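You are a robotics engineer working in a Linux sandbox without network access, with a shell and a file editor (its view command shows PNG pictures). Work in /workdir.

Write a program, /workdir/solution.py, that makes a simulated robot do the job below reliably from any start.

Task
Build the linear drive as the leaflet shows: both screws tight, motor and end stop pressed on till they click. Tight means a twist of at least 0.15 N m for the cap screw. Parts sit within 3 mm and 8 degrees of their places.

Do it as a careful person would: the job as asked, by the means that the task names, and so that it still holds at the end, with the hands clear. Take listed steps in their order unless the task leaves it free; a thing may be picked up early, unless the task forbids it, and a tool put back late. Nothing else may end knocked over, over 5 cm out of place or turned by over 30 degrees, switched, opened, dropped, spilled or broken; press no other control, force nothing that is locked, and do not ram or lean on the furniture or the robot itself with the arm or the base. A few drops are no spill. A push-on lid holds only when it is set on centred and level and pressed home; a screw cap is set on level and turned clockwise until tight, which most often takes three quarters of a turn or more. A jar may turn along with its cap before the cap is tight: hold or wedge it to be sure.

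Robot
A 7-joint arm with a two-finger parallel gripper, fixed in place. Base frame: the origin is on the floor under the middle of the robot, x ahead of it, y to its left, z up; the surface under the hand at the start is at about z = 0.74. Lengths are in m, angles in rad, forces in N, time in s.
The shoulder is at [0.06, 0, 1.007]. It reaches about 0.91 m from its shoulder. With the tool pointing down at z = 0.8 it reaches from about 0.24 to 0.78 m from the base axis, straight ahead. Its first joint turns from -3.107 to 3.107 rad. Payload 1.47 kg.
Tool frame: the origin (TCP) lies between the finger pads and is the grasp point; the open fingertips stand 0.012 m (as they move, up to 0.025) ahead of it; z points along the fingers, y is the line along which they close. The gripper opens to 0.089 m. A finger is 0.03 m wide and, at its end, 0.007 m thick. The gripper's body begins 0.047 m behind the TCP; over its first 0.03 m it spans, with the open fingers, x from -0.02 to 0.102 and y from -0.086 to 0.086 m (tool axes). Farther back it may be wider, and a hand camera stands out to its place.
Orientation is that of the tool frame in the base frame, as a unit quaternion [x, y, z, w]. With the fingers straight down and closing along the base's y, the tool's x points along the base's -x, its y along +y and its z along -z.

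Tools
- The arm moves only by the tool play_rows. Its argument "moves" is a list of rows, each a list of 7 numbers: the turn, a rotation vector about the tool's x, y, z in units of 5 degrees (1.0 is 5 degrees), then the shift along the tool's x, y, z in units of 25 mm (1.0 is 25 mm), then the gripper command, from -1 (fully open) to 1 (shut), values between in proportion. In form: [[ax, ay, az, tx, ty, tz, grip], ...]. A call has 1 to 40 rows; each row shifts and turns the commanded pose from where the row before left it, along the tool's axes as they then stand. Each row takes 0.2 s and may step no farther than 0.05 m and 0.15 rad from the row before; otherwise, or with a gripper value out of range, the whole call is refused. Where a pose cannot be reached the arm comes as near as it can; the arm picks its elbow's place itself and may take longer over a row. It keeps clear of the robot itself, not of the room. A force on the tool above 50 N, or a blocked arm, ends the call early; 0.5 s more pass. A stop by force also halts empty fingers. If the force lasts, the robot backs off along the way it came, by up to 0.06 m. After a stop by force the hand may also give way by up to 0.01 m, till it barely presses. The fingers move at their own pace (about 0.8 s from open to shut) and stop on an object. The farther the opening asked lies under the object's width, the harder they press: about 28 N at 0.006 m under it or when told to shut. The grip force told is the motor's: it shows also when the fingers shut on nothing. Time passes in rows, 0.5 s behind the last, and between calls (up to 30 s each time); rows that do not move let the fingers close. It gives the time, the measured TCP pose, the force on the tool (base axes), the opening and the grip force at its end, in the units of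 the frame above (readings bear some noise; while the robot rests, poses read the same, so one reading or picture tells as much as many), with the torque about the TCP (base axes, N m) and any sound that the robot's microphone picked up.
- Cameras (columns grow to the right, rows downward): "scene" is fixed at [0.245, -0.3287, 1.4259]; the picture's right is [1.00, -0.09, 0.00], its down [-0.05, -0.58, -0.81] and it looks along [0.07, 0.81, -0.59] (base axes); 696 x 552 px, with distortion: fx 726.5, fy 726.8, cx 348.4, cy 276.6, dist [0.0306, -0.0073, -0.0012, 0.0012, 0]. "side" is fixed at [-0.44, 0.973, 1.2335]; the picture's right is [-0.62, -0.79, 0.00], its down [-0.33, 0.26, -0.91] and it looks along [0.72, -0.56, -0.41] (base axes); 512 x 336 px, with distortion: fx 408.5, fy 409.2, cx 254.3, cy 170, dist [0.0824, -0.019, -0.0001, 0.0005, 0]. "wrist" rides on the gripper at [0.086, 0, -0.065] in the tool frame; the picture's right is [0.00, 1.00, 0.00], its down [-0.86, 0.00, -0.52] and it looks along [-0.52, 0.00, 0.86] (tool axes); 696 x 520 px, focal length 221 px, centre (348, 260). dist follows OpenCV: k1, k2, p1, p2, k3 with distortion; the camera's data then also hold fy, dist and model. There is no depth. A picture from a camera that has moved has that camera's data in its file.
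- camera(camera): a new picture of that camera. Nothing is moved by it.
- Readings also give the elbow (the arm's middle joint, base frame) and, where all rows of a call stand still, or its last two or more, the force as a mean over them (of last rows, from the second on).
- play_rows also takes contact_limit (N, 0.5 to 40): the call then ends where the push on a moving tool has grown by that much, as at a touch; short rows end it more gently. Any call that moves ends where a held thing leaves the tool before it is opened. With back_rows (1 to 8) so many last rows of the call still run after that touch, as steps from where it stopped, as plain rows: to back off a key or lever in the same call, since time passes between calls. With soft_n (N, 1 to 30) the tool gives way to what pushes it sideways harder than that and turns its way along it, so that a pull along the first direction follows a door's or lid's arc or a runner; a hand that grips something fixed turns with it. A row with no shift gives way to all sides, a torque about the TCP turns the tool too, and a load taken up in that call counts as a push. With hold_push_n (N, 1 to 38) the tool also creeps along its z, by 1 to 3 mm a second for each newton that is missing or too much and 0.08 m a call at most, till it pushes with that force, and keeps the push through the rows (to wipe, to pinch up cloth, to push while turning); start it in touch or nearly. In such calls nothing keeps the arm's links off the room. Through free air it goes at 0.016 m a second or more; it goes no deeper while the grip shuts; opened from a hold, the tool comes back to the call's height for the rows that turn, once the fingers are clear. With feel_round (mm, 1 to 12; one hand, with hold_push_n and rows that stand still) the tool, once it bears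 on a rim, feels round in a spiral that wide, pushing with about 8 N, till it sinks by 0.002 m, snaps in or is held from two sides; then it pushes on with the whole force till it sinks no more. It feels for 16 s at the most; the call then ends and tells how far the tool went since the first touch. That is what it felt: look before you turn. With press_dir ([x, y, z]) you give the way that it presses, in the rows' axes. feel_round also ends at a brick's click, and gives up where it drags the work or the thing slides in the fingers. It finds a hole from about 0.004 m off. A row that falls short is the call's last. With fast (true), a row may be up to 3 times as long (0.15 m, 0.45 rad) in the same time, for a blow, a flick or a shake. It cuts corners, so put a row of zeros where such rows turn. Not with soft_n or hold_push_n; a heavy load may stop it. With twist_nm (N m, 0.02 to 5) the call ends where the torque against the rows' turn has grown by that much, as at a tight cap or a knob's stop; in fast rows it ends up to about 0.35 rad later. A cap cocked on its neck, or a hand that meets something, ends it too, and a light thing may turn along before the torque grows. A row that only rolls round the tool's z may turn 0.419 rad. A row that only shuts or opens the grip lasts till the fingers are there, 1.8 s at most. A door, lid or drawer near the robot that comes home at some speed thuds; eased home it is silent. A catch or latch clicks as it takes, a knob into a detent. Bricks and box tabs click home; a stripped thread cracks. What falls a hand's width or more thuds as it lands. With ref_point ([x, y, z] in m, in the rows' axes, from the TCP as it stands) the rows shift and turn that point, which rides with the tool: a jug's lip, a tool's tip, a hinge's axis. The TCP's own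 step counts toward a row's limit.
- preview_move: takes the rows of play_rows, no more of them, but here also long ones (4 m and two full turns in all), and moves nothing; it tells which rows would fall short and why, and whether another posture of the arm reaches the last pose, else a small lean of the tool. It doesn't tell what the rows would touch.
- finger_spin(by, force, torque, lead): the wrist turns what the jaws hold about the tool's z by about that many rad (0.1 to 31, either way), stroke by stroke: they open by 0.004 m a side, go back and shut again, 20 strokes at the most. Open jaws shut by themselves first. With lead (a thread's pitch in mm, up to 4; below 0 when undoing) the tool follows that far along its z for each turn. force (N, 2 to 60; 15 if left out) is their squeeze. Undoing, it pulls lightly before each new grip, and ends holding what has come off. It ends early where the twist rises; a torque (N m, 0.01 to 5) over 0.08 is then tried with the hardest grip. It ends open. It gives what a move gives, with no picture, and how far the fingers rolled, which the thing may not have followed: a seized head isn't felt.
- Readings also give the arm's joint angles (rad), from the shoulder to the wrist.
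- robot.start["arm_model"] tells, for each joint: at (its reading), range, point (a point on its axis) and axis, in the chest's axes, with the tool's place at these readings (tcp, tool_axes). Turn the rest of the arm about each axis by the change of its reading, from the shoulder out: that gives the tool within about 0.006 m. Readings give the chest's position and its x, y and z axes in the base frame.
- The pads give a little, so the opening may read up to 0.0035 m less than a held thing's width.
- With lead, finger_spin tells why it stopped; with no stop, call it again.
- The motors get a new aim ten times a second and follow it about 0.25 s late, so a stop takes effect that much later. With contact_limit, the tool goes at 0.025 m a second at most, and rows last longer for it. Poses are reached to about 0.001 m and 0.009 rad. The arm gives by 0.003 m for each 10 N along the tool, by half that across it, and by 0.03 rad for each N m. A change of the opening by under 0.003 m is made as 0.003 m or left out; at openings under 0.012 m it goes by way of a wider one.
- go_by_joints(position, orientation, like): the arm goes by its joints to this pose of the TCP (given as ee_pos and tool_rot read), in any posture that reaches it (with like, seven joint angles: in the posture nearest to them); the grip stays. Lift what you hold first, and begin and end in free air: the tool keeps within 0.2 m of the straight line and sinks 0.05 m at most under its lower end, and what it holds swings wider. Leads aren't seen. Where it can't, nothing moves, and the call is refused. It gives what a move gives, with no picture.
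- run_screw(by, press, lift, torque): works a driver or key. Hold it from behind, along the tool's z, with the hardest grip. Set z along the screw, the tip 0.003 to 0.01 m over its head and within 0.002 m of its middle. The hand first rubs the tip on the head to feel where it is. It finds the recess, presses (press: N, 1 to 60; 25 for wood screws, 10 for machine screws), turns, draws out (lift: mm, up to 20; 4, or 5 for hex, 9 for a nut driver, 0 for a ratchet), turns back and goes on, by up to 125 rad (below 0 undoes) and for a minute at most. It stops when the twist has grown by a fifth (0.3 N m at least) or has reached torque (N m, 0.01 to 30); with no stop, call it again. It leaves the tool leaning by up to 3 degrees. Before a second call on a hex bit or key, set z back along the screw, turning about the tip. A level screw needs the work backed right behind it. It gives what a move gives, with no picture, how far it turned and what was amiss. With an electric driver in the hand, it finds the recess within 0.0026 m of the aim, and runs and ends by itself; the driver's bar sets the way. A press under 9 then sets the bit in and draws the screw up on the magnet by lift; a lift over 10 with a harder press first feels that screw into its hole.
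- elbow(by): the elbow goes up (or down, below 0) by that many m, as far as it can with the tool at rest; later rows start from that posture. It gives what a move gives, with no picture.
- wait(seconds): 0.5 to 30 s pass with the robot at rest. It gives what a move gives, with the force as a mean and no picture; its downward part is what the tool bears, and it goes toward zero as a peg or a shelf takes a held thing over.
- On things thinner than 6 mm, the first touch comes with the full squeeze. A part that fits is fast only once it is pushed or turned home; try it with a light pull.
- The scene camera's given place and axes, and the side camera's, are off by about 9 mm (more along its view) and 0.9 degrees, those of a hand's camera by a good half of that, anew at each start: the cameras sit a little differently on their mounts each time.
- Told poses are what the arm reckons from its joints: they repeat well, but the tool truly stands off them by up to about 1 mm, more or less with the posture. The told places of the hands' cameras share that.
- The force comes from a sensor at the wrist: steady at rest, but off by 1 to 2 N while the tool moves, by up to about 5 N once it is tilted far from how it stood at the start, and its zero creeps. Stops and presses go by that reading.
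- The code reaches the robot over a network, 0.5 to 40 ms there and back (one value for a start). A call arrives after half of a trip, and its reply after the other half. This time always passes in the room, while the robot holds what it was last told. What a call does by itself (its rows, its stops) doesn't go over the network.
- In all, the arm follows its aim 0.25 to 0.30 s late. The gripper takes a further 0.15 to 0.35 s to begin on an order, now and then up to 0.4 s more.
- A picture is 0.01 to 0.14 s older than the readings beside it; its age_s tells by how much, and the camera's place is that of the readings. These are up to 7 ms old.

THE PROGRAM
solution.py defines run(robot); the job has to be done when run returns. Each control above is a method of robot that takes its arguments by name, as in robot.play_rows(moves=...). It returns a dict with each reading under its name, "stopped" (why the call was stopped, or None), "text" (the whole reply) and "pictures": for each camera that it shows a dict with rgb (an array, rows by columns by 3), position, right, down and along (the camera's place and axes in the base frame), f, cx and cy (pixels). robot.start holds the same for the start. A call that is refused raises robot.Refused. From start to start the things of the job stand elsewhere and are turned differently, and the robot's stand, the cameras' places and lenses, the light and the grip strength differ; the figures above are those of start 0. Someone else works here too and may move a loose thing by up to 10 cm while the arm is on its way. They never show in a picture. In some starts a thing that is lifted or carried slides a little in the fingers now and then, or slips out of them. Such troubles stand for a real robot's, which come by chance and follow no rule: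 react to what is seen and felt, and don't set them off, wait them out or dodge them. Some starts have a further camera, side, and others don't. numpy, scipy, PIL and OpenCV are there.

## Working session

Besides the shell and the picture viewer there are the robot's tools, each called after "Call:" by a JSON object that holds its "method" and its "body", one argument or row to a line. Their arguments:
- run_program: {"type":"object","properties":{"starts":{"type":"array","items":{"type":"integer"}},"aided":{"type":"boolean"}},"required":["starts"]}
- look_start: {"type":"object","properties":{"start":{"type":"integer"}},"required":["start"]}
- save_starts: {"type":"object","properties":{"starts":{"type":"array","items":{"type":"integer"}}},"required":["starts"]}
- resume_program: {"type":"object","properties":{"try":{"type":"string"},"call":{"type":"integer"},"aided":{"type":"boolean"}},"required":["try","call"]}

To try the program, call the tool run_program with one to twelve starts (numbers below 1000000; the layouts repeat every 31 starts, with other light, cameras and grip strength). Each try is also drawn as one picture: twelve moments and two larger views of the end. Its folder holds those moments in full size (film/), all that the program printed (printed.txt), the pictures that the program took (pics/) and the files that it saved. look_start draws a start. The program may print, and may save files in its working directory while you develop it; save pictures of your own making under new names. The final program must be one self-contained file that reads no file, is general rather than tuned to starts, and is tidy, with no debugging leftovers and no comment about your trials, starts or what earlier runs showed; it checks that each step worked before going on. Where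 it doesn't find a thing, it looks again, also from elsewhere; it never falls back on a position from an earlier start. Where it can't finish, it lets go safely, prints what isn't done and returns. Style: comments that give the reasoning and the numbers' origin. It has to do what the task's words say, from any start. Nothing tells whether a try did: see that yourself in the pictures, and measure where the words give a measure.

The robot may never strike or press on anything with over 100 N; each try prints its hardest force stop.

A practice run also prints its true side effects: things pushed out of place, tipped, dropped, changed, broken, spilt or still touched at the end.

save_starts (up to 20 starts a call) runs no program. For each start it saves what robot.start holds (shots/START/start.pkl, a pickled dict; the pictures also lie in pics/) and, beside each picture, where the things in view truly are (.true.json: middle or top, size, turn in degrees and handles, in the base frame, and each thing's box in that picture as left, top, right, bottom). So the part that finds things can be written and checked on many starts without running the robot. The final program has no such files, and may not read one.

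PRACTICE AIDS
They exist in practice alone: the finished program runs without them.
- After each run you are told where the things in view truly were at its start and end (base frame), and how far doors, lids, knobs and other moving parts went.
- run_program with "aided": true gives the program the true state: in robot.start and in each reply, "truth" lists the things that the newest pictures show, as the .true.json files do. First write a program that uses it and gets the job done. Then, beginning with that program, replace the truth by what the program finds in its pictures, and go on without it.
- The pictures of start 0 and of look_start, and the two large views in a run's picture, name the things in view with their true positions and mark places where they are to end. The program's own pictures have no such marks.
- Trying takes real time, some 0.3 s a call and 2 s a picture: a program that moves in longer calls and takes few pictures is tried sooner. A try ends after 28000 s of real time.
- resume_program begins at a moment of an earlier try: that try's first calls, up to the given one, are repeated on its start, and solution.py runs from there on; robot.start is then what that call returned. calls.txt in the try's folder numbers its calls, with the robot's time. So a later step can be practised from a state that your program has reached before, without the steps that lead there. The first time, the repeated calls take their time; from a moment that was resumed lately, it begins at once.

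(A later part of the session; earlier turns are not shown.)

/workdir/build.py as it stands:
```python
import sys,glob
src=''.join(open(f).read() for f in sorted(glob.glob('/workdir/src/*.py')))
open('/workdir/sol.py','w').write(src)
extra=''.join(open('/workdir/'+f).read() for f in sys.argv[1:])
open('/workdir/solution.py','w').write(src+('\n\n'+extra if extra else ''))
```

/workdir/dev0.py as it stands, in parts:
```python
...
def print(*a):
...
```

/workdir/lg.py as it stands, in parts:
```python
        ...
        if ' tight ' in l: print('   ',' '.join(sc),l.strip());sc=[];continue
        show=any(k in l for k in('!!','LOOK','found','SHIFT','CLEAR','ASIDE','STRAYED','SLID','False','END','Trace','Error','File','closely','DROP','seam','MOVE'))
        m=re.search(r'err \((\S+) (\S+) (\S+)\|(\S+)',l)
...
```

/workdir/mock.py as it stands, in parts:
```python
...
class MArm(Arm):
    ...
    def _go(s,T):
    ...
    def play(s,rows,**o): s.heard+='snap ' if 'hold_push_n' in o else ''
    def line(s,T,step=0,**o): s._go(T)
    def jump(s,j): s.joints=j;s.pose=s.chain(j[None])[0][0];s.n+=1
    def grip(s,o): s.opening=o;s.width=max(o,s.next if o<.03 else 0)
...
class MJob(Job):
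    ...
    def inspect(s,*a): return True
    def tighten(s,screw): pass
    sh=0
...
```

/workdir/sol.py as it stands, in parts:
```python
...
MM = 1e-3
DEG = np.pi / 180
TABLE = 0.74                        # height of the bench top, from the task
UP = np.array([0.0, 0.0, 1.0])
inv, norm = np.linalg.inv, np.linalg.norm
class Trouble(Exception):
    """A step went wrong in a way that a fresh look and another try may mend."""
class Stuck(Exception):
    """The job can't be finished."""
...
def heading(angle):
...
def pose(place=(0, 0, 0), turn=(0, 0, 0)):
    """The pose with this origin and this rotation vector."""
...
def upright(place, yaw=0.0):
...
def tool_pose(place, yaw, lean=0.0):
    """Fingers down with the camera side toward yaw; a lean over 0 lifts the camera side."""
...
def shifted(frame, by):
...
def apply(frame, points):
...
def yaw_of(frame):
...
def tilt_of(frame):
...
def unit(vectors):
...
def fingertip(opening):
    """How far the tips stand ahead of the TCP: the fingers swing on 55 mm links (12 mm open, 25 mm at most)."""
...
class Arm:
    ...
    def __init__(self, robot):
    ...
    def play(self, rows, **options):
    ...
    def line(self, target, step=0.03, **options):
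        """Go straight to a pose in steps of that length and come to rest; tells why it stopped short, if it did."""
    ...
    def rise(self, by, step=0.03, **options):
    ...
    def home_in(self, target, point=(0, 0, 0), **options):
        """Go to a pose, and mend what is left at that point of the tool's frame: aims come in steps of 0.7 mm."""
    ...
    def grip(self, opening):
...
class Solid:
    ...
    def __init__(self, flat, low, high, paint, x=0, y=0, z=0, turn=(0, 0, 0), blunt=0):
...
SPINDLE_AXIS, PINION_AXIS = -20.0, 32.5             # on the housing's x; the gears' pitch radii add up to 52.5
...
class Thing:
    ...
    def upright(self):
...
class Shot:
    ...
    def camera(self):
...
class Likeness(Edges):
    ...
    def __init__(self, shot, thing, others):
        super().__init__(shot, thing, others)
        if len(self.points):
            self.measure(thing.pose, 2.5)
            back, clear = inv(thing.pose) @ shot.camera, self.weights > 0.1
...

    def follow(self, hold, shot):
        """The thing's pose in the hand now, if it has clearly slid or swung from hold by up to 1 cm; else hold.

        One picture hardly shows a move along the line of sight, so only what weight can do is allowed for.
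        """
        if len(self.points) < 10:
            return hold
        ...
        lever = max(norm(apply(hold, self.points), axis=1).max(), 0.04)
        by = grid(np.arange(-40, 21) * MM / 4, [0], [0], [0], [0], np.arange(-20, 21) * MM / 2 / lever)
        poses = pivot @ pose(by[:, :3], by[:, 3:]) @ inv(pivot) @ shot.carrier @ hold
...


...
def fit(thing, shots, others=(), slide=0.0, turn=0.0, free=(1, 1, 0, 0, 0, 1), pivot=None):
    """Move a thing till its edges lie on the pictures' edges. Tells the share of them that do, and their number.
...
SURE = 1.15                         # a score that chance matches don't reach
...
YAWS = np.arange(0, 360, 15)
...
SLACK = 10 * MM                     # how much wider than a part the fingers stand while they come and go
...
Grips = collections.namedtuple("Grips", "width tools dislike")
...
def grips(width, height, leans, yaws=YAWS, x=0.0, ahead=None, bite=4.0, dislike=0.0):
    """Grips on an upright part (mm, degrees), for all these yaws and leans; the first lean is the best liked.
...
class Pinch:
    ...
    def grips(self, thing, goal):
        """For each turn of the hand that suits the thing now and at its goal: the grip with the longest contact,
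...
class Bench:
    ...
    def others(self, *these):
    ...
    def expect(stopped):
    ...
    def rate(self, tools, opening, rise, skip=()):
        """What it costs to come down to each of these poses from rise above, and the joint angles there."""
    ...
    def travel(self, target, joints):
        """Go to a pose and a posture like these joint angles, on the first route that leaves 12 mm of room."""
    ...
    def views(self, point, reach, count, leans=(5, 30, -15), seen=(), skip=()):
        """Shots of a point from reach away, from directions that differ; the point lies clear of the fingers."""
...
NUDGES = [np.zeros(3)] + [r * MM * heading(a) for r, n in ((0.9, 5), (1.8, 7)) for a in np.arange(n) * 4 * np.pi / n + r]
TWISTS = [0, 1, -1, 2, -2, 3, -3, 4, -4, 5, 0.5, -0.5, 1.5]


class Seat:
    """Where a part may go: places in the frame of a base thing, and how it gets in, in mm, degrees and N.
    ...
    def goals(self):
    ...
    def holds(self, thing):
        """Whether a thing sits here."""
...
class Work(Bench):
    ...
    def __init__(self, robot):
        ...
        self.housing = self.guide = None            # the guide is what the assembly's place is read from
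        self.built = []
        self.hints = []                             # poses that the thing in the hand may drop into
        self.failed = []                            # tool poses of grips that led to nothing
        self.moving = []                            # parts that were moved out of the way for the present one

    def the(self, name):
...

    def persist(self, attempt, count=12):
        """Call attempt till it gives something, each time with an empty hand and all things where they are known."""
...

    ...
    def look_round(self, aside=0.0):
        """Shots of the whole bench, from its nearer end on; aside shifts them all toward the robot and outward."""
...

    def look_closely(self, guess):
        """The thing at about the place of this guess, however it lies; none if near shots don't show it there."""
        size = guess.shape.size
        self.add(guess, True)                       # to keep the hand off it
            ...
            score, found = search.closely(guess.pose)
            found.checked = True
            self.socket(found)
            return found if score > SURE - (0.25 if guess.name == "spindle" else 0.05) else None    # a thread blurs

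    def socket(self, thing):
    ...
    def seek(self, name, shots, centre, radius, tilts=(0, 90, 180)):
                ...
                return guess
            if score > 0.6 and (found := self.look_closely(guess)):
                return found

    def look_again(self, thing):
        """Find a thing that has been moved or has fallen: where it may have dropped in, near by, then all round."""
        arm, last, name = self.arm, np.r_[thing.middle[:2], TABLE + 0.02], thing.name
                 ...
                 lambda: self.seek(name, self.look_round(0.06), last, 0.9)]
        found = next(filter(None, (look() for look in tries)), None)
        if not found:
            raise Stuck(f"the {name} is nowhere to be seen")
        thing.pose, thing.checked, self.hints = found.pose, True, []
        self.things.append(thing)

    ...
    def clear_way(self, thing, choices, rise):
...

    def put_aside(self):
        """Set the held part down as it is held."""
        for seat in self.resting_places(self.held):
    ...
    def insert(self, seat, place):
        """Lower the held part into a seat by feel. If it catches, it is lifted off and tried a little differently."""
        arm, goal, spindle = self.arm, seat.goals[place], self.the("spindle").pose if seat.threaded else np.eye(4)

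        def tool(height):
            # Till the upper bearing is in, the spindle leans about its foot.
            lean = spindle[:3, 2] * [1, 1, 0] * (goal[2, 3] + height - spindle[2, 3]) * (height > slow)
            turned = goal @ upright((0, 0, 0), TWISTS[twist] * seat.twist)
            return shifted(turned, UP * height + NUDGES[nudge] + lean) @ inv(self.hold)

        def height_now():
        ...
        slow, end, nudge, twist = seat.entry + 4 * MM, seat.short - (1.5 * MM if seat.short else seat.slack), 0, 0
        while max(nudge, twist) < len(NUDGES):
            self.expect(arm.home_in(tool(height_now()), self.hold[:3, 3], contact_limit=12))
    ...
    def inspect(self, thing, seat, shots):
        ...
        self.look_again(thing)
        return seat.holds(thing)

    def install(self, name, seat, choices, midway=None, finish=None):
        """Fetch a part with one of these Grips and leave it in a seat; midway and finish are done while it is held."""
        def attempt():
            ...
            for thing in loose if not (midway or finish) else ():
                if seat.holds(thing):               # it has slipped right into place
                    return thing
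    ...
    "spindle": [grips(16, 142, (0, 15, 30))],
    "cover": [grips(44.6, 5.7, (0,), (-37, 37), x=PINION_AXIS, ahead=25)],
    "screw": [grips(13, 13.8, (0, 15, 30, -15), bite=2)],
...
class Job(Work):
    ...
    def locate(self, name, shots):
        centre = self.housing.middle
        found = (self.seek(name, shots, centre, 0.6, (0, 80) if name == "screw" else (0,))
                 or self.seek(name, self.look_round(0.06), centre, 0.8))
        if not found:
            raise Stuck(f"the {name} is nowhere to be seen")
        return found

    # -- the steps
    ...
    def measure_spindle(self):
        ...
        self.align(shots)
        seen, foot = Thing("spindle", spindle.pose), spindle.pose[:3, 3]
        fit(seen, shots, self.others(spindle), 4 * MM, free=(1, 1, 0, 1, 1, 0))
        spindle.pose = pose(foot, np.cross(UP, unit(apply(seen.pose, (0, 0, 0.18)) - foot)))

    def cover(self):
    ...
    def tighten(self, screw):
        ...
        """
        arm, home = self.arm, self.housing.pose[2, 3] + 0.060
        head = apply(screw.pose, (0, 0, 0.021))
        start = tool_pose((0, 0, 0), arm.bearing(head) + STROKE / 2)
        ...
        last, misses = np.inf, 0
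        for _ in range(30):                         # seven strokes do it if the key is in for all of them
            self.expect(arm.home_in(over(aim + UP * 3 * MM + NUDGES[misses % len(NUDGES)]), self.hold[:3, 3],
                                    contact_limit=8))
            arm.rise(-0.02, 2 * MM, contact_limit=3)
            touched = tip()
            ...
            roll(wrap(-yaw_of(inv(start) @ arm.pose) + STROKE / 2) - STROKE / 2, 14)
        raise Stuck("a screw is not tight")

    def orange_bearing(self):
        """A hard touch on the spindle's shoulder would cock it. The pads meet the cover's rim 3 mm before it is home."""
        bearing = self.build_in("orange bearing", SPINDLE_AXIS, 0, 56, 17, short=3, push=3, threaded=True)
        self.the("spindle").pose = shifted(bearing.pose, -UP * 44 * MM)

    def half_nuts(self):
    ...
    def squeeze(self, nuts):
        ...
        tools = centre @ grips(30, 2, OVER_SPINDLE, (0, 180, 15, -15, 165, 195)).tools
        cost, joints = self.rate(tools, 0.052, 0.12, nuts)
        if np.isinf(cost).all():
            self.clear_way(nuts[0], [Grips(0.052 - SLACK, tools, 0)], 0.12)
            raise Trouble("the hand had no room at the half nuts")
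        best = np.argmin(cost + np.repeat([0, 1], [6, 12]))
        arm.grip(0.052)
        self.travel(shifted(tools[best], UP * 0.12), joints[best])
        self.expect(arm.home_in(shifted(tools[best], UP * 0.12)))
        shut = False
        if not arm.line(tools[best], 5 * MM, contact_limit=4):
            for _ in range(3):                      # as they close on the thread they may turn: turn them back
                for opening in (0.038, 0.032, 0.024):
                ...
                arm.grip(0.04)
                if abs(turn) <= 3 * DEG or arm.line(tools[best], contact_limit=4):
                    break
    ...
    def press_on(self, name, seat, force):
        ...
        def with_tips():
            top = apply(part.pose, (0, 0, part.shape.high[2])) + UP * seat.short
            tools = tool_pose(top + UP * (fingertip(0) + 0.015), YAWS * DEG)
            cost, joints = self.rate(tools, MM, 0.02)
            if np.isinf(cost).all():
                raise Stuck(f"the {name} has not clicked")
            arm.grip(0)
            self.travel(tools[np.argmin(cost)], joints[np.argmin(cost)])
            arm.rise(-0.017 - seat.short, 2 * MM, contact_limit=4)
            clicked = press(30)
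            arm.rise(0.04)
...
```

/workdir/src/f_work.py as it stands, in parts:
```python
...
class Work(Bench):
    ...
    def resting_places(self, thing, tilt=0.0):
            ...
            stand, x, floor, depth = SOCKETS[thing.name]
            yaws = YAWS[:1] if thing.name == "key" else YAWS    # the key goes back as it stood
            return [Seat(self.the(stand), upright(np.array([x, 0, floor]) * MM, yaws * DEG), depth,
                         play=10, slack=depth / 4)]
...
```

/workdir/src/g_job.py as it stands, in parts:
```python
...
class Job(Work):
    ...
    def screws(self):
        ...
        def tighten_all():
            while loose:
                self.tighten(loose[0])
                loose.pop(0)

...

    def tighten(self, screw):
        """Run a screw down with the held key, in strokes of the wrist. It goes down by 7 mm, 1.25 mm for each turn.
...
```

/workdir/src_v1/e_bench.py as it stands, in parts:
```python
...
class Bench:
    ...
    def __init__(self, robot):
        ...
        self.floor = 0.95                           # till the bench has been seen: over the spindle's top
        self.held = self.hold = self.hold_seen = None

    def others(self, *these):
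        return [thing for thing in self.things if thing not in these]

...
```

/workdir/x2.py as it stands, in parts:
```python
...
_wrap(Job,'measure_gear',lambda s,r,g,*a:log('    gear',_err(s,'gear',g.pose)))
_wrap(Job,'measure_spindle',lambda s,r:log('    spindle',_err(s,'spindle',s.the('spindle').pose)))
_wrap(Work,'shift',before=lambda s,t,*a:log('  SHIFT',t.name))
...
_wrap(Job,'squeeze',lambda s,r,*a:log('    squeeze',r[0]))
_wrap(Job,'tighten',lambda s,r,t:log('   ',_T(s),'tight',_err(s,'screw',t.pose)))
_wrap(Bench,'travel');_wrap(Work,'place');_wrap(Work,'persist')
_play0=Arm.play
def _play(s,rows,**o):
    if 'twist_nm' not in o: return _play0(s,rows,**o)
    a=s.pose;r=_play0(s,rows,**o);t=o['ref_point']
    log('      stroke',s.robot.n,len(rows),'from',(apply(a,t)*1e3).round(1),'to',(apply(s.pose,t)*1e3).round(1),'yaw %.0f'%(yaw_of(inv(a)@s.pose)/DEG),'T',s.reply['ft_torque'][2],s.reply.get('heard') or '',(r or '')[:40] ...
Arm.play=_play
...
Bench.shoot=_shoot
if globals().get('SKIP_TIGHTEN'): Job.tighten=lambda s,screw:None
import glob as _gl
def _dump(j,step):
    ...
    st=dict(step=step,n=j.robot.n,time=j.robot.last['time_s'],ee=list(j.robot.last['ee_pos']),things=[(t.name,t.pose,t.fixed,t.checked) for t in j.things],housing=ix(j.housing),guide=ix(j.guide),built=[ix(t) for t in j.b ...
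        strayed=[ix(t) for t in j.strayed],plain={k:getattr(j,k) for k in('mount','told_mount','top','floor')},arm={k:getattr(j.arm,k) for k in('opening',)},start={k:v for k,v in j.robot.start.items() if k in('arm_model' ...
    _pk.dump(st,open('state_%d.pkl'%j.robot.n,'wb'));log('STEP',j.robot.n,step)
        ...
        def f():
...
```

```bash
cd /workdir && grep -h "closely" runs/03[0-5]*/log.txt | awk '{print $2,$3,$4,$5,$6,$7,$8}' | sort | awk '{printf "%s | ", $0} NR%3==0{print ""}' | head -70
```

```text
black bearing 1.42 [0.5307 0.0197 0.7559]  | carriage 1.37 [0.5758 0.4335 0.7567]   | carriage 1.52 [0.4775 0.2652 0.7567]   | 
carriage 1.61 [0.4785 0.2643 0.7567]   | cover 1.73 [0.642 0.4847 0.7477]   | cover 1.74 [0.642 0.4846 0.7477]   | 
cover 1.75 [0.642 0.4846 0.7477]   | cover 1.75 [0.642 0.4846 0.7477]   | cover 1.76 [0.6419 0.4847 0.7477]   | 
cover 1.76 [0.642 0.4848 0.7477]   | cover 1.76 [0.6421 0.4847 0.7477]   | cover 1.77 [0.1708 0.758 0.7477]   | 
cover 1.77 [0.6418 0.4848 0.7477]   | cover 1.77 [0.6419 0.4847 0.7477]   | cover 1.77 [0.642 0.4847 0.7477]   | 
cover 1.77 [0.642 0.4847 0.7477]   | cover 1.78 [0.1707 0.7579 0.7477]   | cover 1.78 [0.1708 0.7579 0.7477]   | 
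cover 1.78 [0.1709 0.7578 0.7477]   | cover 1.80 [0.1533 0.8082 0.7477]   | cover 1.80 [0.1708 0.7579 0.7477]   | 
cover 1.80 [0.1709 0.7579 0.7477]   | cover 1.80 [0.1709 0.7579 0.7477]   | cover 1.80 [0.1709 0.758 0.7477]   | 
cover 1.80 [0.171 0.7579 0.7477]   | cover 1.81 [0.1708 0.7579 0.7477]   | cover 1.82 [0.1708 0.7578 0.7477]   | 
end stop 1.66 [0.291 0.5295 0.9264]  | gear 0.58 [0.0326 0.5306 0.7653]   | gear 1.77 [0.018 0.5233 0.7515]   | 
key 1.20 [0.5666 0.2061 0.7976]   | key 1.59 [0.6003 0.2405 0.798 ]  | key 1.67 [0.4817 0.3369 0.7516]   | 
key 1.83 [0.2035 0.4899 0.7491]   | key 1.85 [0.2035 0.4889 0.749 ]  | key 1.86 [0.2036 0.49 0.7487]   | 
key 1.88 [0.2038 0.4895 0.749 ]  | key 1.91 [0.204 0.4902 0.7491]   | orange bearing 1.17 [0.2901 0.152 0.746 ] | 
orange bearing 1.30 [0.4307 0.4607 0.808 ] | orange bearing 1.33 [0.2896 0.6013 0.808 ] | pinion -0.01 [0.1896 0.3925 0.7632]   | 
pinion 1.68 [ 0.4998 -0.0149 0.7985]  | pinion 1.81 [0.1812 0.3283 0.752 ]  | screw 0.00 [0.0228 0.6633 0.7617]   | 
screw 0.50 [0.5194 0.4242 0.7873]   | screw 0.56 [0.5176 0.441 0.79 ]  | screw 0.67 [ 0.5655 -0.1495 0.7575]  | 
screw 0.71 [0.5082 0.3984 0.7831]   | screw 0.77 [0.2419 0.6565 0.7511]   | screw 0.77 [0.2428 0.6558 0.7498]   | 
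screw 0.80 [0.482 0.4858 0.7948]   | screw 0.87 [0.4691 0.4986 0.7975]   | screw 0.91 [0.0925 0.4069 0.7465]   | 
screw 0.94 [0.092 0.4032 0.7523]   | screw 0.98 [0.3902 0.3979 0.7558]   | screw 1.18 [0.511 0.3809 0.7555]   | 
screw 1.38 [0.5111 0.381 0.7555]   | screw 1.47 [0.409 0.4673 0.7464]   | screw 1.53 [0.3304 0.1644 0.7505]   | 
screw 1.55 [ 0.4219 -0.0026 0.7574]  | screw 1.56 [0.5301 0.1768 0.7465]   | screw 1.62 [ 0.3919 -0.3823 0.7467]  | 
screw 1.66 [0.3248 0.3144 0.7467]   | screw 1.67 [ 0.4874 -0.1303 0.7463]  | screw 1.69 [0.5303 0.1743 0.7505]   | 
screw 1.70 [ 0.3793 -0.1652 0.7505]  | screw 1.73 [0.416 0.137 0.7505]   | screw 1.77 [0.2185 0.4747 0.7505]   | 
screw 1.85 [ 0.3929 -0.3795 0.7505]  | 
```

```bash
cd /workdir && cat > t31.py <<'EOF'
from vz import *
S=run_shots('035_start123')
print([s.n for s in S])
TT=all_truth(S);sc=[t for t in TT if t.name=='screw']
for t in sc: print(t.middle,t.t['tilt'])
t=min(sc,key=lambda t:norm(t.middle-[.39,.398,.756]))
near=sorted(S,key=lambda s:norm(s.camera[:3,3]-t.middle))[:6]
print([(s.n,round(norm(s.camera[:3,3]-t.middle),3)) for s in near])
cv2.imwrite('v/a.png',np.hstack([labelled(s,t,200,35) for s in near]))
EOF
python t31.py
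```

```text
[6, 11, 17, 22, 27, 32, 37, 42, 47, 52, 58, 62, 66, 72, 76, 83, 89, 94, 100, 107, 112, 116, 119, 123, 127, 131, 135, 139, 143, 148, 153, 159, 167, 173, 179, 184, 190, 197, 203]
[0.323 0.352 0.75 ] 0
[0.389 0.397 0.755] 0
[(153, np.float64(0.16)), (167, np.float64(0.16)), (159, np.float64(0.161)), (173, np.float64(0.229)), (203, np.float64(0.251)), (76, np.float64(0.252))]
```

View /workdir/v/a.png

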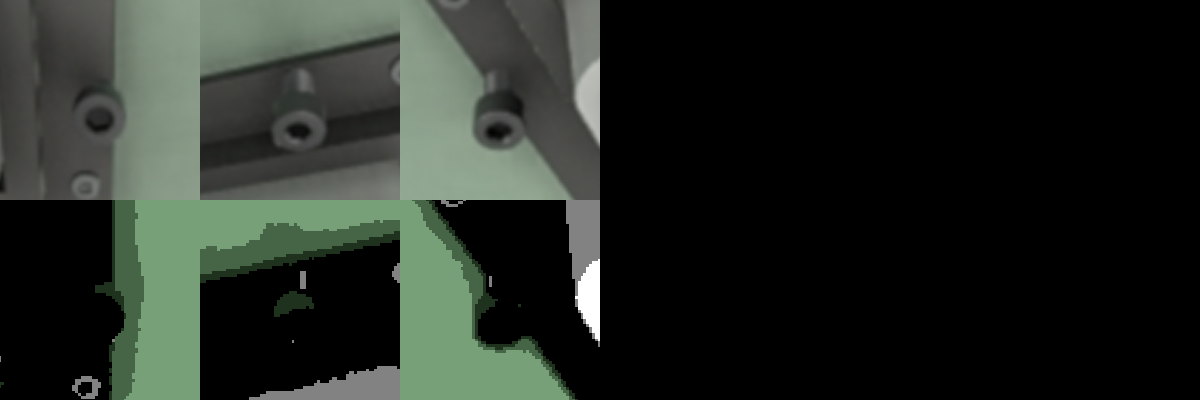

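```bash
cd /workdir && cat > ed.py <<'EOF'
def sub(f,a,b):
    p='/workdir/src/'+f if not f.startswith('/') else f
    s=open(p).read();assert s.count(a)==1,(f,s.count(a),a[:60]);open(p,'w').write(s.replace(a,b))
EOF
cat > e1.py <<'EOF'
from ed import sub
# A: the spindle's lean is kept apart from its pose
sub('f_work.py','''        self.built = []
''','''        self.built = []
        self.lean = np.zeros(3)                     # how far the built-in spindle's axis strays for each m of height
''')
sub('f_work.py','''        arm, goal, spindle = self.arm, seat.goals[place], self.the("spindle").pose if seat.threaded else np.eye(4)

        def tool(height):
            # Till the upper bearing is in, the spindle leans about its foot.
            lean = spindle[:3, 2] * [1, 1, 0] * (goal[2, 3] + height - spindle[2, 3]) * (height > slow)
            turned = goal @ upright((0, 0, 0), TWISTS[twist] * seat.twist)
            return shifted(turned, UP * height + NUDGES[nudge] + lean) @ inv(self.hold)
''','''        arm, goal = self.arm, seat.goals[place]
        along = heading(yaw_of(goal @ inv(self.hold)))
        nudges = [NUDGES[0], *np.outer(SLIDES, along), *NUDGES[1:]] if "stand" in seat.base.name else NUDGES

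        def tool(height):
            lean = self.lean * (goal[2, 3] + height - SPINDLE_FOOT) * (seat.threaded and height > slow)
            turned = goal @ upright((0, 0, 0), TWISTS[twist] * seat.twist)
            return shifted(turned, UP * height + nudges[nudge] + lean) @ inv(self.hold)
''')
sub('f_work.py','while max(nudge, twist) < len(NUDGES):','while nudge < len(nudges) and twist < len(TWISTS):')
sub('f_work.py','''TWISTS = [0, 1, -1, 2, -2, 3, -3, 4, -4, 5, 0.5, -0.5, 1.5]
''','''TWISTS = [0, 1, -1, 2, -2, 3, -3, 4, -4, 5, 0.5, -0.5, 1.5]
SLIDES = np.outer([2.2, 4.4, 6.6, 8.8], [MM, -MM]).ravel()      # along the pads, for a long part that has swung there
SPINDLE_FOOT = TABLE + 0.012
''')
sub('g_job.py','''        seen, foot = Thing("spindle", spindle.pose), spindle.pose[:3, 3]
        fit(seen, shots, self.others(spindle), 4 * MM, free=(1, 1, 0, 1, 1, 0))
        spindle.pose = pose(foot, np.cross(UP, unit(apply(seen.pose, (0, 0, 0.18)) - foot)))
''','''        foot = spindle.pose[:3, 3]
        seen = Thing("spindle", pose(foot, np.cross(UP, self.lean)))
        fit(seen, shots, self.others(spindle), 4 * MM, free=(1, 1, 0, 1, 1, 0))
        self.lean = unit(apply(seen.pose, (0, 0, 0.18)) - foot) * [1, 1, 0]
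''')
sub('g_job.py','(-37, 37), x=PINION_AXIS, ahead=25)','(-39, 39), x=PINION_AXIS, ahead=26)')
# B: press the orange bearing home
sub('g_job.py','''        """A hard touch on the spindle's shoulder would cock it. The pads meet the cover's rim 3 mm before it is home."""
        bearing = self.build_in("orange bearing", SPINDLE_AXIS, 0, 56, 17, short=3, push=3, threaded=True)
        self.the("spindle").pose = shifted(bearing.pose, -UP * 44 * MM)
''','''        """It is set on lightly, as a hard touch on the spindle's shoulder would cock it, and let go before the pads
        meet the cover. It may then stay on the cover's rim, 5 mm high: the fingertips rub it round till it sinks."""
        arm = self.arm
        bearing = self.build_in("orange bearing", SPINDLE_AXIS, 0, 56, 17, short=3, push=3, threaded=True, slack=7)
        _, tools, dislike = grips(32, 12, OVER_SPINDLE, ahead=0)
        spiral = np.diff(heading(np.arange(37) * np.pi / 6) * np.linspace(0, 3 * MM, 37)[:, None], axis=0)

        def press():
            home = self.hover(bearing.pose @ tools, 0.032, 0.135, [bearing], dislike)
            arm.line(shifted(home, UP * 0.012), 5 * MM, contact_limit=4)
            arm.line(shifted(home, -UP * 3 * MM), MM, contact_limit=6)
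            if 2 * MM < (arm.pose - home)[2, 3] < 0.012:
                axes = arm.pose[:3, :3]
                arm.play(np.c_[0 * spiral, spiral @ axes / 0.025], hold_push_n=9, press_dir=(-UP @ axes).tolist())
            high = (arm.pose - home)[2, 3]
            arm.rise(0.135, 5 * MM, contact_limit=8)
            if abs(high) > 2 * MM:
                raise Trouble("the orange bearing is not home")
            return True

        self.persist(press, 4)
        self.lean = np.zeros(3)
''')
sub('g_job.py','''        cost, joints = self.rate(tools, 0.052, 0.12, nuts)
        if np.isinf(cost).all():
            self.clear_way(nuts[0], [Grips(0.052 - SLACK, tools, 0)], 0.12)
            raise Trouble("the hand had no room at the half nuts")
        best = np.argmin(cost + np.repeat([0, 1], [6, 12]))
        arm.grip(0.052)
        self.travel(shifted(tools[best], UP * 0.12), joints[best])
        self.expect(arm.home_in(shifted(tools[best], UP * 0.12)))
        shut = False
        if not arm.line(tools[best], 5 * MM, contact_limit=4):
''','''        tool, shut = self.hover(tools, 0.052, 0.12, nuts, np.repeat([0, 1], [6, 12])), False
        if not arm.line(tool, 5 * MM, contact_limit=4):
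''')
sub('g_job.py','or arm.line(tools[best], contact_limit=4):','or arm.line(tool, contact_limit=4):')
sub('g_job.py','''            tools = tool_pose(top + UP * (fingertip(0) + 0.015), YAWS * DEG)
            cost, joints = self.rate(tools, MM, 0.02)
            if np.isinf(cost).all():
                raise Stuck(f"the {name} has not clicked")
            arm.grip(0)
            self.travel(tools[np.argmin(cost)], joints[np.argmin(cost)])
            arm.rise(-0.017 - seat.short, 2 * MM, contact_limit=4)
''','''            self.hover(tool_pose(top + UP * (fingertip(0) + 2 * MM), YAWS * DEG), MM, 0.015, [part])
            arm.rise(-0.019 - seat.short, 2 * MM, contact_limit=4)
''')
sub('f_work.py','''    def put_aside(self):
''','''    def hover(self, tools, opening, rise, parts, dislike=0.0):
        """Bring the empty fingers, that far open, to rise over the best of these poses at built-in parts; gives it."""
        cost, joints = self.rate(tools, opening, rise, parts)
        if np.isinf(cost).all():
            self.clear_way(parts[0], [Grips(opening - SLACK, tools, 0)], rise)
            raise Trouble(f"the hand had no room at the {parts[0].name}")
        best = np.argmin(cost + dislike)
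        self.arm.grip(opening)
        self.travel(shifted(tools[best], UP * rise), joints[best])
        self.expect(self.arm.home_in(shifted(tools[best], UP * rise)))
        return tools[best]

    def put_aside(self):
''')
# C: the key
sub('d_vision.py','''    def follow(self, hold, shot):
        """The thing's pose in the hand now, if it has clearly slid or swung from hold by up to 1 cm; else hold.

        One picture hardly shows a move along the line of sight, so only what weight can do is allowed for.
        """''','''    def follow(self, hold, shot):
        """The thing's pose in the hand now, if it has clearly slid or swung from hold by up to 1 cm; else hold.

        One picture hardly shows a move along the line of sight, so only what weight can do is allowed for. A swing
        of the key doesn't show, as its handle hides its shaft.
        """''')
sub('d_vision.py','''        super().__init__(shot, thing, others)
        if len(self.points):''','''        super().__init__(shot, thing, others)
        self.swings = np.zeros(1) if thing.name == "key" else np.arange(-20, 21) * MM / 2
        if len(self.points):''')
sub('d_vision.py','np.arange(-20, 21) * MM / 2 / lever)','self.swings / lever)')
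sub('g_job.py','''        arm, home = self.arm, self.housing.pose[2, 3] + 0.060
''','''        arm, home, hold = self.arm, self.housing.pose[2, 3] + 0.060, self.hold
''')
sub('g_job.py','''        for _ in range(30):                         # seven strokes do it if the key is in for all of them
            self.expect(arm.home_in(over(aim + UP * 3 * MM + NUDGES[misses % len(NUDGES)]), self.hold[:3, 3],
                                    contact_limit=8))
''','''        for _ in range(20):                         # seven strokes do it if the key is in for all of them
            if norm((self.hold - hold)[:3, 3]) > 1.2 * MM or misses > 7:        # its stand will set it straight again
                break
            self.expect(arm.home_in(over(aim + UP * 3 * MM + NUDGES[misses]), self.hold[:3, 3], contact_limit=8))
''')
sub('g_job.py','''        raise Stuck("a screw is not tight")
''','''        raise Trouble("the key has slid in the fingers or misses the screw, which is not tight")
''')
sub('f_work.py','def persist(self, attempt, count=12):','def persist(self, attempt, count=16):')
# D: doubtful matches
sub('f_work.py','''    def look_closely(self, guess):
        """The thing at about the place of this guess, however it lies; none if near shots don't show it there."""
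''','''    def look_closely(self, guess, likely=False):
        """The thing at about the place of this guess, however it lies; none if near shots don't show it there."""
''')
sub('f_work.py','''            found.checked = True
            self.socket(found)
            return found if score > SURE - (0.25 if guess.name == "spindle" else 0.05) else None    # a thread blurs
''','''            score += 0.2 * (likely or guess.name == "spindle")  # a thread blurs the edges
            self.socket(found)
            self.matches.append((score, found))
            found.checked = score > SURE - 0.05
            return found if found.checked else None
''')
sub('f_work.py','(found := self.look_closely(guess)):','(found := self.look_closely(guess, score > 1)):')
sub('f_work.py','''    def look_again(self, thing):
''','''    def find(self, name, looks):
        """Take these looks in turn till one shows the thing. Dark on dark scores little, so in the end the best fair
        match will do: the fingers will tell if it is wrong."""
        self.matches = [(0.85, None)]
        found = next(filter(None, (look() for look in looks)), None) or max(self.matches, key=lambda pair: pair[0])[1]
        if not found:
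            raise Stuck(f"the {name} is nowhere to be seen")
        return found

    def look_again(self, thing):
''')
sub('f_work.py','''        found = next(filter(None, (look() for look in tries)), None)
        if not found:
            raise Stuck(f"the {name} is nowhere to be seen")
        thing.pose, thing.checked, self.hints = found.pose, True, []
''','''        found = self.find(name, tries)
        thing.pose, thing.checked, self.hints = found.pose, found.checked, []
''')
sub('f_work.py','''        self.hints = []                             # poses''','''        self.matches = []                           # what close looks have shown of the thing sought, with scores
        self.hints = []                             # poses''')
sub('f_work.py','''        return seat.holds(thing)

''','''        return thing.checked and seat.holds(thing)

''')
sub('f_work.py','if seat.holds(thing):               # it has slipped','if thing.checked and seat.holds(thing):         # it has slipped')
sub('g_job.py','''        found = (self.seek(name, shots, centre, 0.6, (0, 80) if name == "screw" else (0,))
                 or self.seek(name, self.look_round(0.06), centre, 0.8))
        if not found:
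            raise Stuck(f"the {name} is nowhere to be seen")
        return found
''','''        return self.find(name, [lambda: self.seek(name, shots, centre, 0.6, (0, 80) if name == "screw" else (0,)),
                                lambda: self.seek(name, self.look_round(0.06), centre, 0.8),
                                lambda: self.seek(name, self.views(centre, 0.24, 4), centre, 0.25)])
''')
# dev
sub('/workdir/x2.py',"for k in('mount','told_mount','top','floor')}","for k in('mount','told_mount','top','floor','lean')}")
sub('/workdir/x2.py',"_err(s,'spindle',s.the('spindle').pose)))","_err(s,'spindle',pose(s.the('spindle').pose[:3,3],np.cross(UP,s.lean)))))")
sub('/workdir/x2.py',"def _play(s,rows,**o):\n","def _play(s,rows,**o):\n    if 'press_dir' in o:\n        a=s.pose;r=_play0(s,rows,**o);log('      RUB',(s.pose-a)[:3,3]*1e3,s.force,r);return r\n")
sub('/workdir/x2.py',"_wrap(Bench,'travel')","_wrap(Job,'orange_bearing',lambda s,r:log('    patted',_err(s,'orange bearing',s.the('orange bearing').pose)))\n_wrap(Bench,'travel')")
sub('/workdir/lg.py',"'seam','MOVE'","'seam','MOVE','RUB','patted'")
EOF
python e1.py && python build.py && sed -n '/def lose/,/raise Trouble/p' sol.py && cat t24.py
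```

```text
    def lose(self, thing, why):
        if thing not in self.strayed:
            self.strayed.append(thing)
        raise Trouble(why)
from mock import *
rng=np.random.default_rng(int(sys.argv[1]))
name=sys.argv[2];tilts=eval(sys.argv[3])
for k in range(int(sys.argv[4])):
    n=int(rng.integers(31));j=world(n)
    t=[x for x in j.things if x.name==name][0]
    for _ in range(200):
        p=apply(j.housing.pose,(rng.uniform(-.35,.35),rng.uniform(-.22,.15),0))
        if distance(j.others(t),p[None]+UP*.003,.2)[0]>t.shape.size/2+.015 and .3<norm(p[:2]-j.arm.pivots[0][:2])<.72: break
    yaw=rng.uniform(0,6.28);tl=rng.choice(tilts)+rng.normal()*1.5
    t.pose=pose(p)@upright((0,0,0),yaw)@pose(turn=(0,tl*DEG,0))@pose(-t.shape.middle);t.pose=shifted(t.pose,UP*(TABLE-t.bottom))
    t0=time.time();out=[]
    sol.print=lambda *a:out.append('['+a[0][14:]+']')
    try:
        for i in range(5):
            j.shift(t);out.append('%.0f'%(tilt_of(t.pose)/DEG))
            if t in j.strayed: j.look_again(t)
            if tilt_of(t.pose)<.1: break
    except (Trouble,Stuck) as e: out.append(str(e))
    print(n,'r %.2f'%norm(p[:2]-j.arm.pivots[0][:2]),'yaw rel %4.0f'%(wrap(yaw-j.arm.bearing(p))/DEG),'tilt %.0f'%tl,j.out,out,'%.0fs'%(time.time()-t0),flush=True)
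```

```bash
cd /workdir && cat > e2.py <<'EOF'
from ed import sub
sub('g_job.py','''        arm, home, hold = self.arm, self.housing.pose[2, 3] + 0.060, self.hold
''','''        arm, home = self.arm, self.housing.pose[2, 3] + 0.060
''')
sub('g_job.py','def tighten(self, screw):','def tighten(self, screw, hold):')
sub('g_job.py','''            while loose:
                self.tighten(loose[0])
''','''            hold = self.hold
            while loose:
                self.tighten(loose[0], hold)
''')
sub('g_job.py','''        def press():
            home = self.hover(''','''        pushes = itertools.count(9, 4)

        def press():
            home = self.hover(''')
sub('g_job.py','''[:, None], axis=0)

        pushes''','''[:, None], axis=0)
        pushes''')
sub('g_job.py','hold_push_n=9, press_dir=(-UP @ axes).tolist())','hold_push_n=next(pushes),\n                         press_dir=(-UP @ axes).tolist())')
sub('/workdir/x2.py',"_wrap(Job,'tighten',lambda s,r,t:","_wrap(Job,'tighten',lambda s,r,t,h:")
sub('/workdir/x2.py',"Job.tighten=lambda s,screw:None","Job.tighten=lambda s,screw,h:None")
sub('/workdir/mock.py',"def tighten(s,screw): pass","def tighten(s,screw,h): pass")
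sub('/workdir/mock.py',"    def line(s,T,step=0,**o): s._go(T)\n","    def line(s,T,step=0,**o): s._go(shifted(T,UP*.003) if o.get('contact_limit')==6 and step==MM else T)\n")
EOF
python e2.py && python build.py && (python mock.py "[0,12,29]" & python t24.py 1 key "[90]" 8; wait)
```

```text
14 r 0.66 yaw rel   93 tilt 90 ['>key:3.5'] ['0'] 5s
15 r 0.42 yaw rel  -98 tilt 90 ['>key:0.8'] ['0'] 1s
24 r 0.57 yaw rel  158 tilt 88 ['>key:0.9'] ['0'] 6s
9 r 0.62 yaw rel  -74 tilt 90 ['>key:0.9'] ['0'] 1s
11 r 0.62 yaw rel -157 tilt 91 ['>key:0.9'] ['0'] 4s
21 r 0.57 yaw rel  -26 tilt 92 ['>key:0.9', '>key:0.8'] ['92', '0'] 14s
6 r 0.40 yaw rel    1 tilt 88 ['>key:0.8'] ['0'] 1s
6 r 0.32 yaw rel  -55 tilt 90 ['>key:0.8'] ['0'] 1s
0 | 39s 
12 >cove:0.8 | 43s 
29 pini:3.2 >cove:0.8 half:2.1 >half:0.9 | 76s 
```

```bash
cd /workdir && grep -n -A75 "INSTALL key" runs/035_start117/log.txt | grep -v stroke | cut -c1-170 | head -90; sed -n '/LOOK AGAIN key/,$p' runs/035_start117/log.txt | grep -v "stroke" | sed -n 40,75p | cut -c1-150
```

```text
96:621 867s INSTALL key
97-  621 867s pick key [0.6004 0.2404 0.798 ] w 18 lean 0 cost 0.0
98-   picked w 0.0180 F 27 err (-0.1 0.6 -0.0|0 tilt 0/0) share 0.87
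99-    643 898s hold err (-0.2 0.1 0.2|0 tilt 0/0) 
101-    652 910s hold err (-0.7 -0.2 -0.2|1 tilt 0/0) 
103-    660 926s hold err (-0.2 0.0 0.1|1 tilt 1/0) 
105-    670 944s hold err (0.1 -0.2 -0.7|0 tilt 0/0) 
107-    679 961s hold err (-0.4 0.4 0.1|0 tilt 0/0) 
109-    689 980s hold err (-0.3 0.4 -0.2|0 tilt 0/0) 
111-    699 998s hold err (0.1 0.7 -0.3|0 tilt 0/0) 
113-    709 1017s hold err (0.0 0.7 0.5|-0 tilt 0/0) 
116-    718 1032s hold err (0.4 -0.0 0.1|1 tilt 0/0) 
117-    718 1032s tight (-0.5 0.6 0.5|0 tilt 0/0)
118-    725 1043s hold err (0.1 0.8 -0.1|1 tilt 0/0) 
120-    733 1055s hold err (-0.3 0.3 0.6|1 tilt 0/0) 
122-    743 1073s hold err (-0.2 0.3 0.5|-0 tilt 0/0) 
124-    753 1091s hold err (-0.2 -0.2 0.1|1 tilt 0/0) 
126-    760 1106s hold err (0.0 -0.2 0.4|-0 tilt 0/0) 
128-    770 1124s hold err (-0.2 0.6 0.5|1 tilt 0/0) 
130-    780 1143s hold err (0.1 -0.3 0.2|0 tilt 0/0) 
132-    790 1161s hold err (0.3 -0.2 -0.3|-0 tilt 0/0) 
135-    801 1177s hold err (-0.3 -0.0 -0.1|0 tilt 0/0) SLID [-0.001  0.     3.75 ] -0.0
138-    809 1190s hold err (0.0 0.3 -0.0|-0 tilt 0/0) 
139-    809 1190s tight (-1.4 1.1 0.5|0 tilt 0/0)
140-   !! 813 1202s travel Trouble('a part has slipped out of the fingers')
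141-   814 1203s LOOK AGAIN key [0.5311 0.2806 0.8193] lastfit 0.80 304 (152.1 -180.4 -44.7|-41 tilt 0/0)
142-   closely key 1.67 [0.4817 0.3369 0.7516]
143-   835 1227s found key [0.4817 0.3369 0.7516] (-0.3 -0.1 -0.4|0 tilt 90/90)
144-  SHIFT key
145-  835 1227s pick key [0.4817 0.3369 0.7516] w 76 lean -7 cost 0.5
146-   picked w 0.0762 F 28 err (-0.4 0.8 -0.5|0 tilt 90/90) share 0.87
147-    851 1271s hold err (-0.2 0.5 -0.7|0 tilt 91/91) 
148-    857 1279s inserted h -0.2 lean -7 guide (-0.8 0.5 -0.6|-0 tilt 0/0)
149-   861 1284s LOOK AGAIN key [0.2033 0.4902 0.7515] lastfit 0.82 105 (-0.7 2.2 2.5|0 tilt 90/90)
150-   closely key 1.85 [0.2035 0.4889 0.749 ]
151-   873 1298s found key [0.2035 0.4889 0.749 ] (-0.5 0.9 -0.0|0 tilt 90/90)
152-  SHIFT key
153-  873 1298s pick key [0.2035 0.4889 0.749 ] w 76 lean -0 cost 0.4
154-   picked w 0.0762 F 28 err (-0.1 0.0 -0.0|0 tilt 90/90) share 0.82
155-    886 1331s hold err (-0.5 0.4 -0.4|0 tilt 90/90) 
156-    896 1343s inserted h -0.2 lean -0 guide (-0.8 0.5 -0.6|-0 tilt 0/0)
157-   900 1348s LOOK AGAIN key [0.2046 0.4899 0.7489] lastfit 0.87 108 (0.6 -0.1 -0.1|-0 tilt 90/90)
158-   closely key 1.91 [0.204  0.4902 0.7491]
159-   913 1364s found key [0.204  0.4902 0.7491] (0.0 0.2 0.1|-0 tilt 90/90)
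160-  SHIFT key
161-  913 1364s pick key [0.204  0.4902 0.7491] w 76 lean 15 cost 0.4
162-   picked w 0.0762 F 27 err (0.4 0.3 0.1|-0 tilt 90/90) share 0.91
163-    927 1394s hold err (0.5 0.1 0.2|-0 tilt 90/90) 
164-    936 1406s inserted h -0.1 lean 15 guide (-0.8 0.5 -0.6|-0 tilt 0/0)
165-   940 1410s LOOK AGAIN key [0.2041 0.4901 0.7491] lastfit 0.83 106 (0.1 0.1 0.1|-0 tilt 90/90)
166-   closely key 1.86 [0.2036 0.49   0.7487]
167-   952 1424s found key [0.2036 0.49   0.7487] (-0.4 0.0 -0.3|-0 tilt 89/90)
168-  SHIFT key
169-  952 1424s pick key [0.2036 0.49   0.7487] w 76 lean 29 cost 0.5
170-   picked w 0.0762 F 28 err (-0.7 0.7 -0.3|-0 tilt 89/90) share 0.92
171-    969 1458s hold err (-0.6 0.5 -0.3|-0 tilt 89/90) 
    1007 1522s inserted h 0.2 lean -30 guide (-0.8 0.5 -0.6|-0 tilt 0/0)
   1011 1526s LOOK AGAIN key [0.204  0.4895 0.7493] lastfit 0.73 116 (0.0 0.5 0.3|-0 tilt 90/90)
   closely key 1.88 [0.2038 0.4895 0.749 ]
   1023 1541s found key [0.2038 0.4895 0.749 ] (-0.2 0.5 0.0|-0 tilt 90/90)
  SHIFT key
  1023 1541s pick key [0.2038 0.4895 0.749 ] w 76 lean 30 cost 2.1
   picked w 0.0762 F 27 err (-0.2 0.8 0.0|-0 tilt 90/90) share 0.92
    1043 1588s hold err (0.9 0.1 0.2|0 tilt 0/0) 
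    1049 1599s inserted h 0.5 lean -60 guide (-0.8 0.5 -0.6|-0 tilt 0/0)
   1053 1604s LOOK AGAIN key [0.601  0.2404 0.7985] lastfit 0.71 103 (1.0 0.4 0.5|0 tilt 0/0)
   closely key 1.59 [0.6003 0.2405 0.798 ]
   1068 1621s found key [0.6005 0.2405 0.798 ] (0.5 0.5 -0.0|0 tilt 0/0)
  1068 1621s pick key [0.6005 0.2405 0.798 ] w 18 lean -0 cost 0.0
   picked w 0.0180 F 28 err (0.1 0.4 -0.0|0 tilt 0/0) share 0.80
    1085 1650s hold err (0.1 -0.3 0.2|0 tilt 0/0) 
    1092 1662s inserted h 0.1 lean -0 guide (-0.8 0.5 -0.6|-0 tilt 0/0)
    inspect True 0.91 seat (-1.3 -0.5 -0.0|-0 tilt 0/0)
    spindle (-0.2 0.5 -0.0|0 tilt 1/1)
STEP 1102 the orange bearing
1102 1673s INSTALL orange bearing
  1102 1673s pick orange bearing [0.2463 0.7196 0.746 ] w 42 lean -38 cost 0.3
   picked w 0.0422 F 28 err (-0.7 0.6 0.0|0 tilt 0/0) share 0.52
    1120 1700s hold err (-0.4 0.2 0.1|0 tilt 1/1) 
    1127 1715s inserted h 5.2 lean -38 guide (-1.1 -0.1 -0.6|-1 tilt 0/0)
   1131 1723s LOOK AGAIN orange bearing [0.4304 0.4605 0.802 ] lastfit 0.76 330 (-0.6 0.5 -5.0|0 tilt 0/2)
   closely orange bearing 1.30 [0.4307 0.4607 0.808 ]
   1148 1742s found orange bearing [0.4307 0.4607 0.808 ] (-0.3 0.7 1.0|0 tilt 0/2)
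    inspect False 0.75 seat (-0.2 0.3 -5.0|0 tilt 0/2)
  1148 1742s pick orange bearing [0.4307 0.4607 0.808 ] w 42 lean -46 cost 0.4
   picked w 0.0415 F 28 err (3.7 -3.6 1.0|0 tilt 0/2) share 0.55
    1167 1777s hold err (3.5 -3.7 1.5|0 tilt 0/2) 
    1171 1781s hold err (3.6 -3.2 0.9|0 tilt 0/3) 
    1182 1797s hold err (3.6 -3.1 1.4|0 tilt 0/3) 
    1189 1803s hold err (3.1 -3.1 1.3|0 tilt 0/8) 
    1193 1807s hold err (3.5 -2.5 0.8|0 tilt 0/8) 
    1200 1814s hold err (2.8 -2.7 1.1|0 tilt 0/8) 
```

```bash
cd /workdir && cat > e3.py <<'EOF'
from ed import sub
sub('f_work.py','''            yaws = YAWS[:1] if thing.name == "key" else YAWS    # the key goes back as it stood
''','''            # The key goes back as it stood; once it has fallen, there is no telling its handle's ends apart.
            yaws = YAWS if thing.name != "key" else YAWS[::12 if tilt_of(thing.pose) > 1 else 24]
''')
EOF
python e3.py && python build.py && python t24.py 2 key "[90]" 6 && python build.py dev.py x2.py
```

```text
25 r 0.52 yaw rel  -23 tilt 90 ['>key:1.0'] ['0'] 1s
8 r 0.67 yaw rel -153 tilt 87 ['>key:0.9', '>key:0.7'] ['87', '0'] 22s
11 r 0.42 yaw rel -135 tilt 90 ['>key:0.8'] ['0'] 3s
30 r 0.71 yaw rel   47 tilt 90 ['>key:1.0', '>key:0.8'] ['90', '0'] 10s
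1 r 0.44 yaw rel -151 tilt 90 ['>key:1.1'] ['0'] 2s
12 r 0.55 yaw rel   -4 tilt 87 ['>key:3.7'] ['0'] 5s
```

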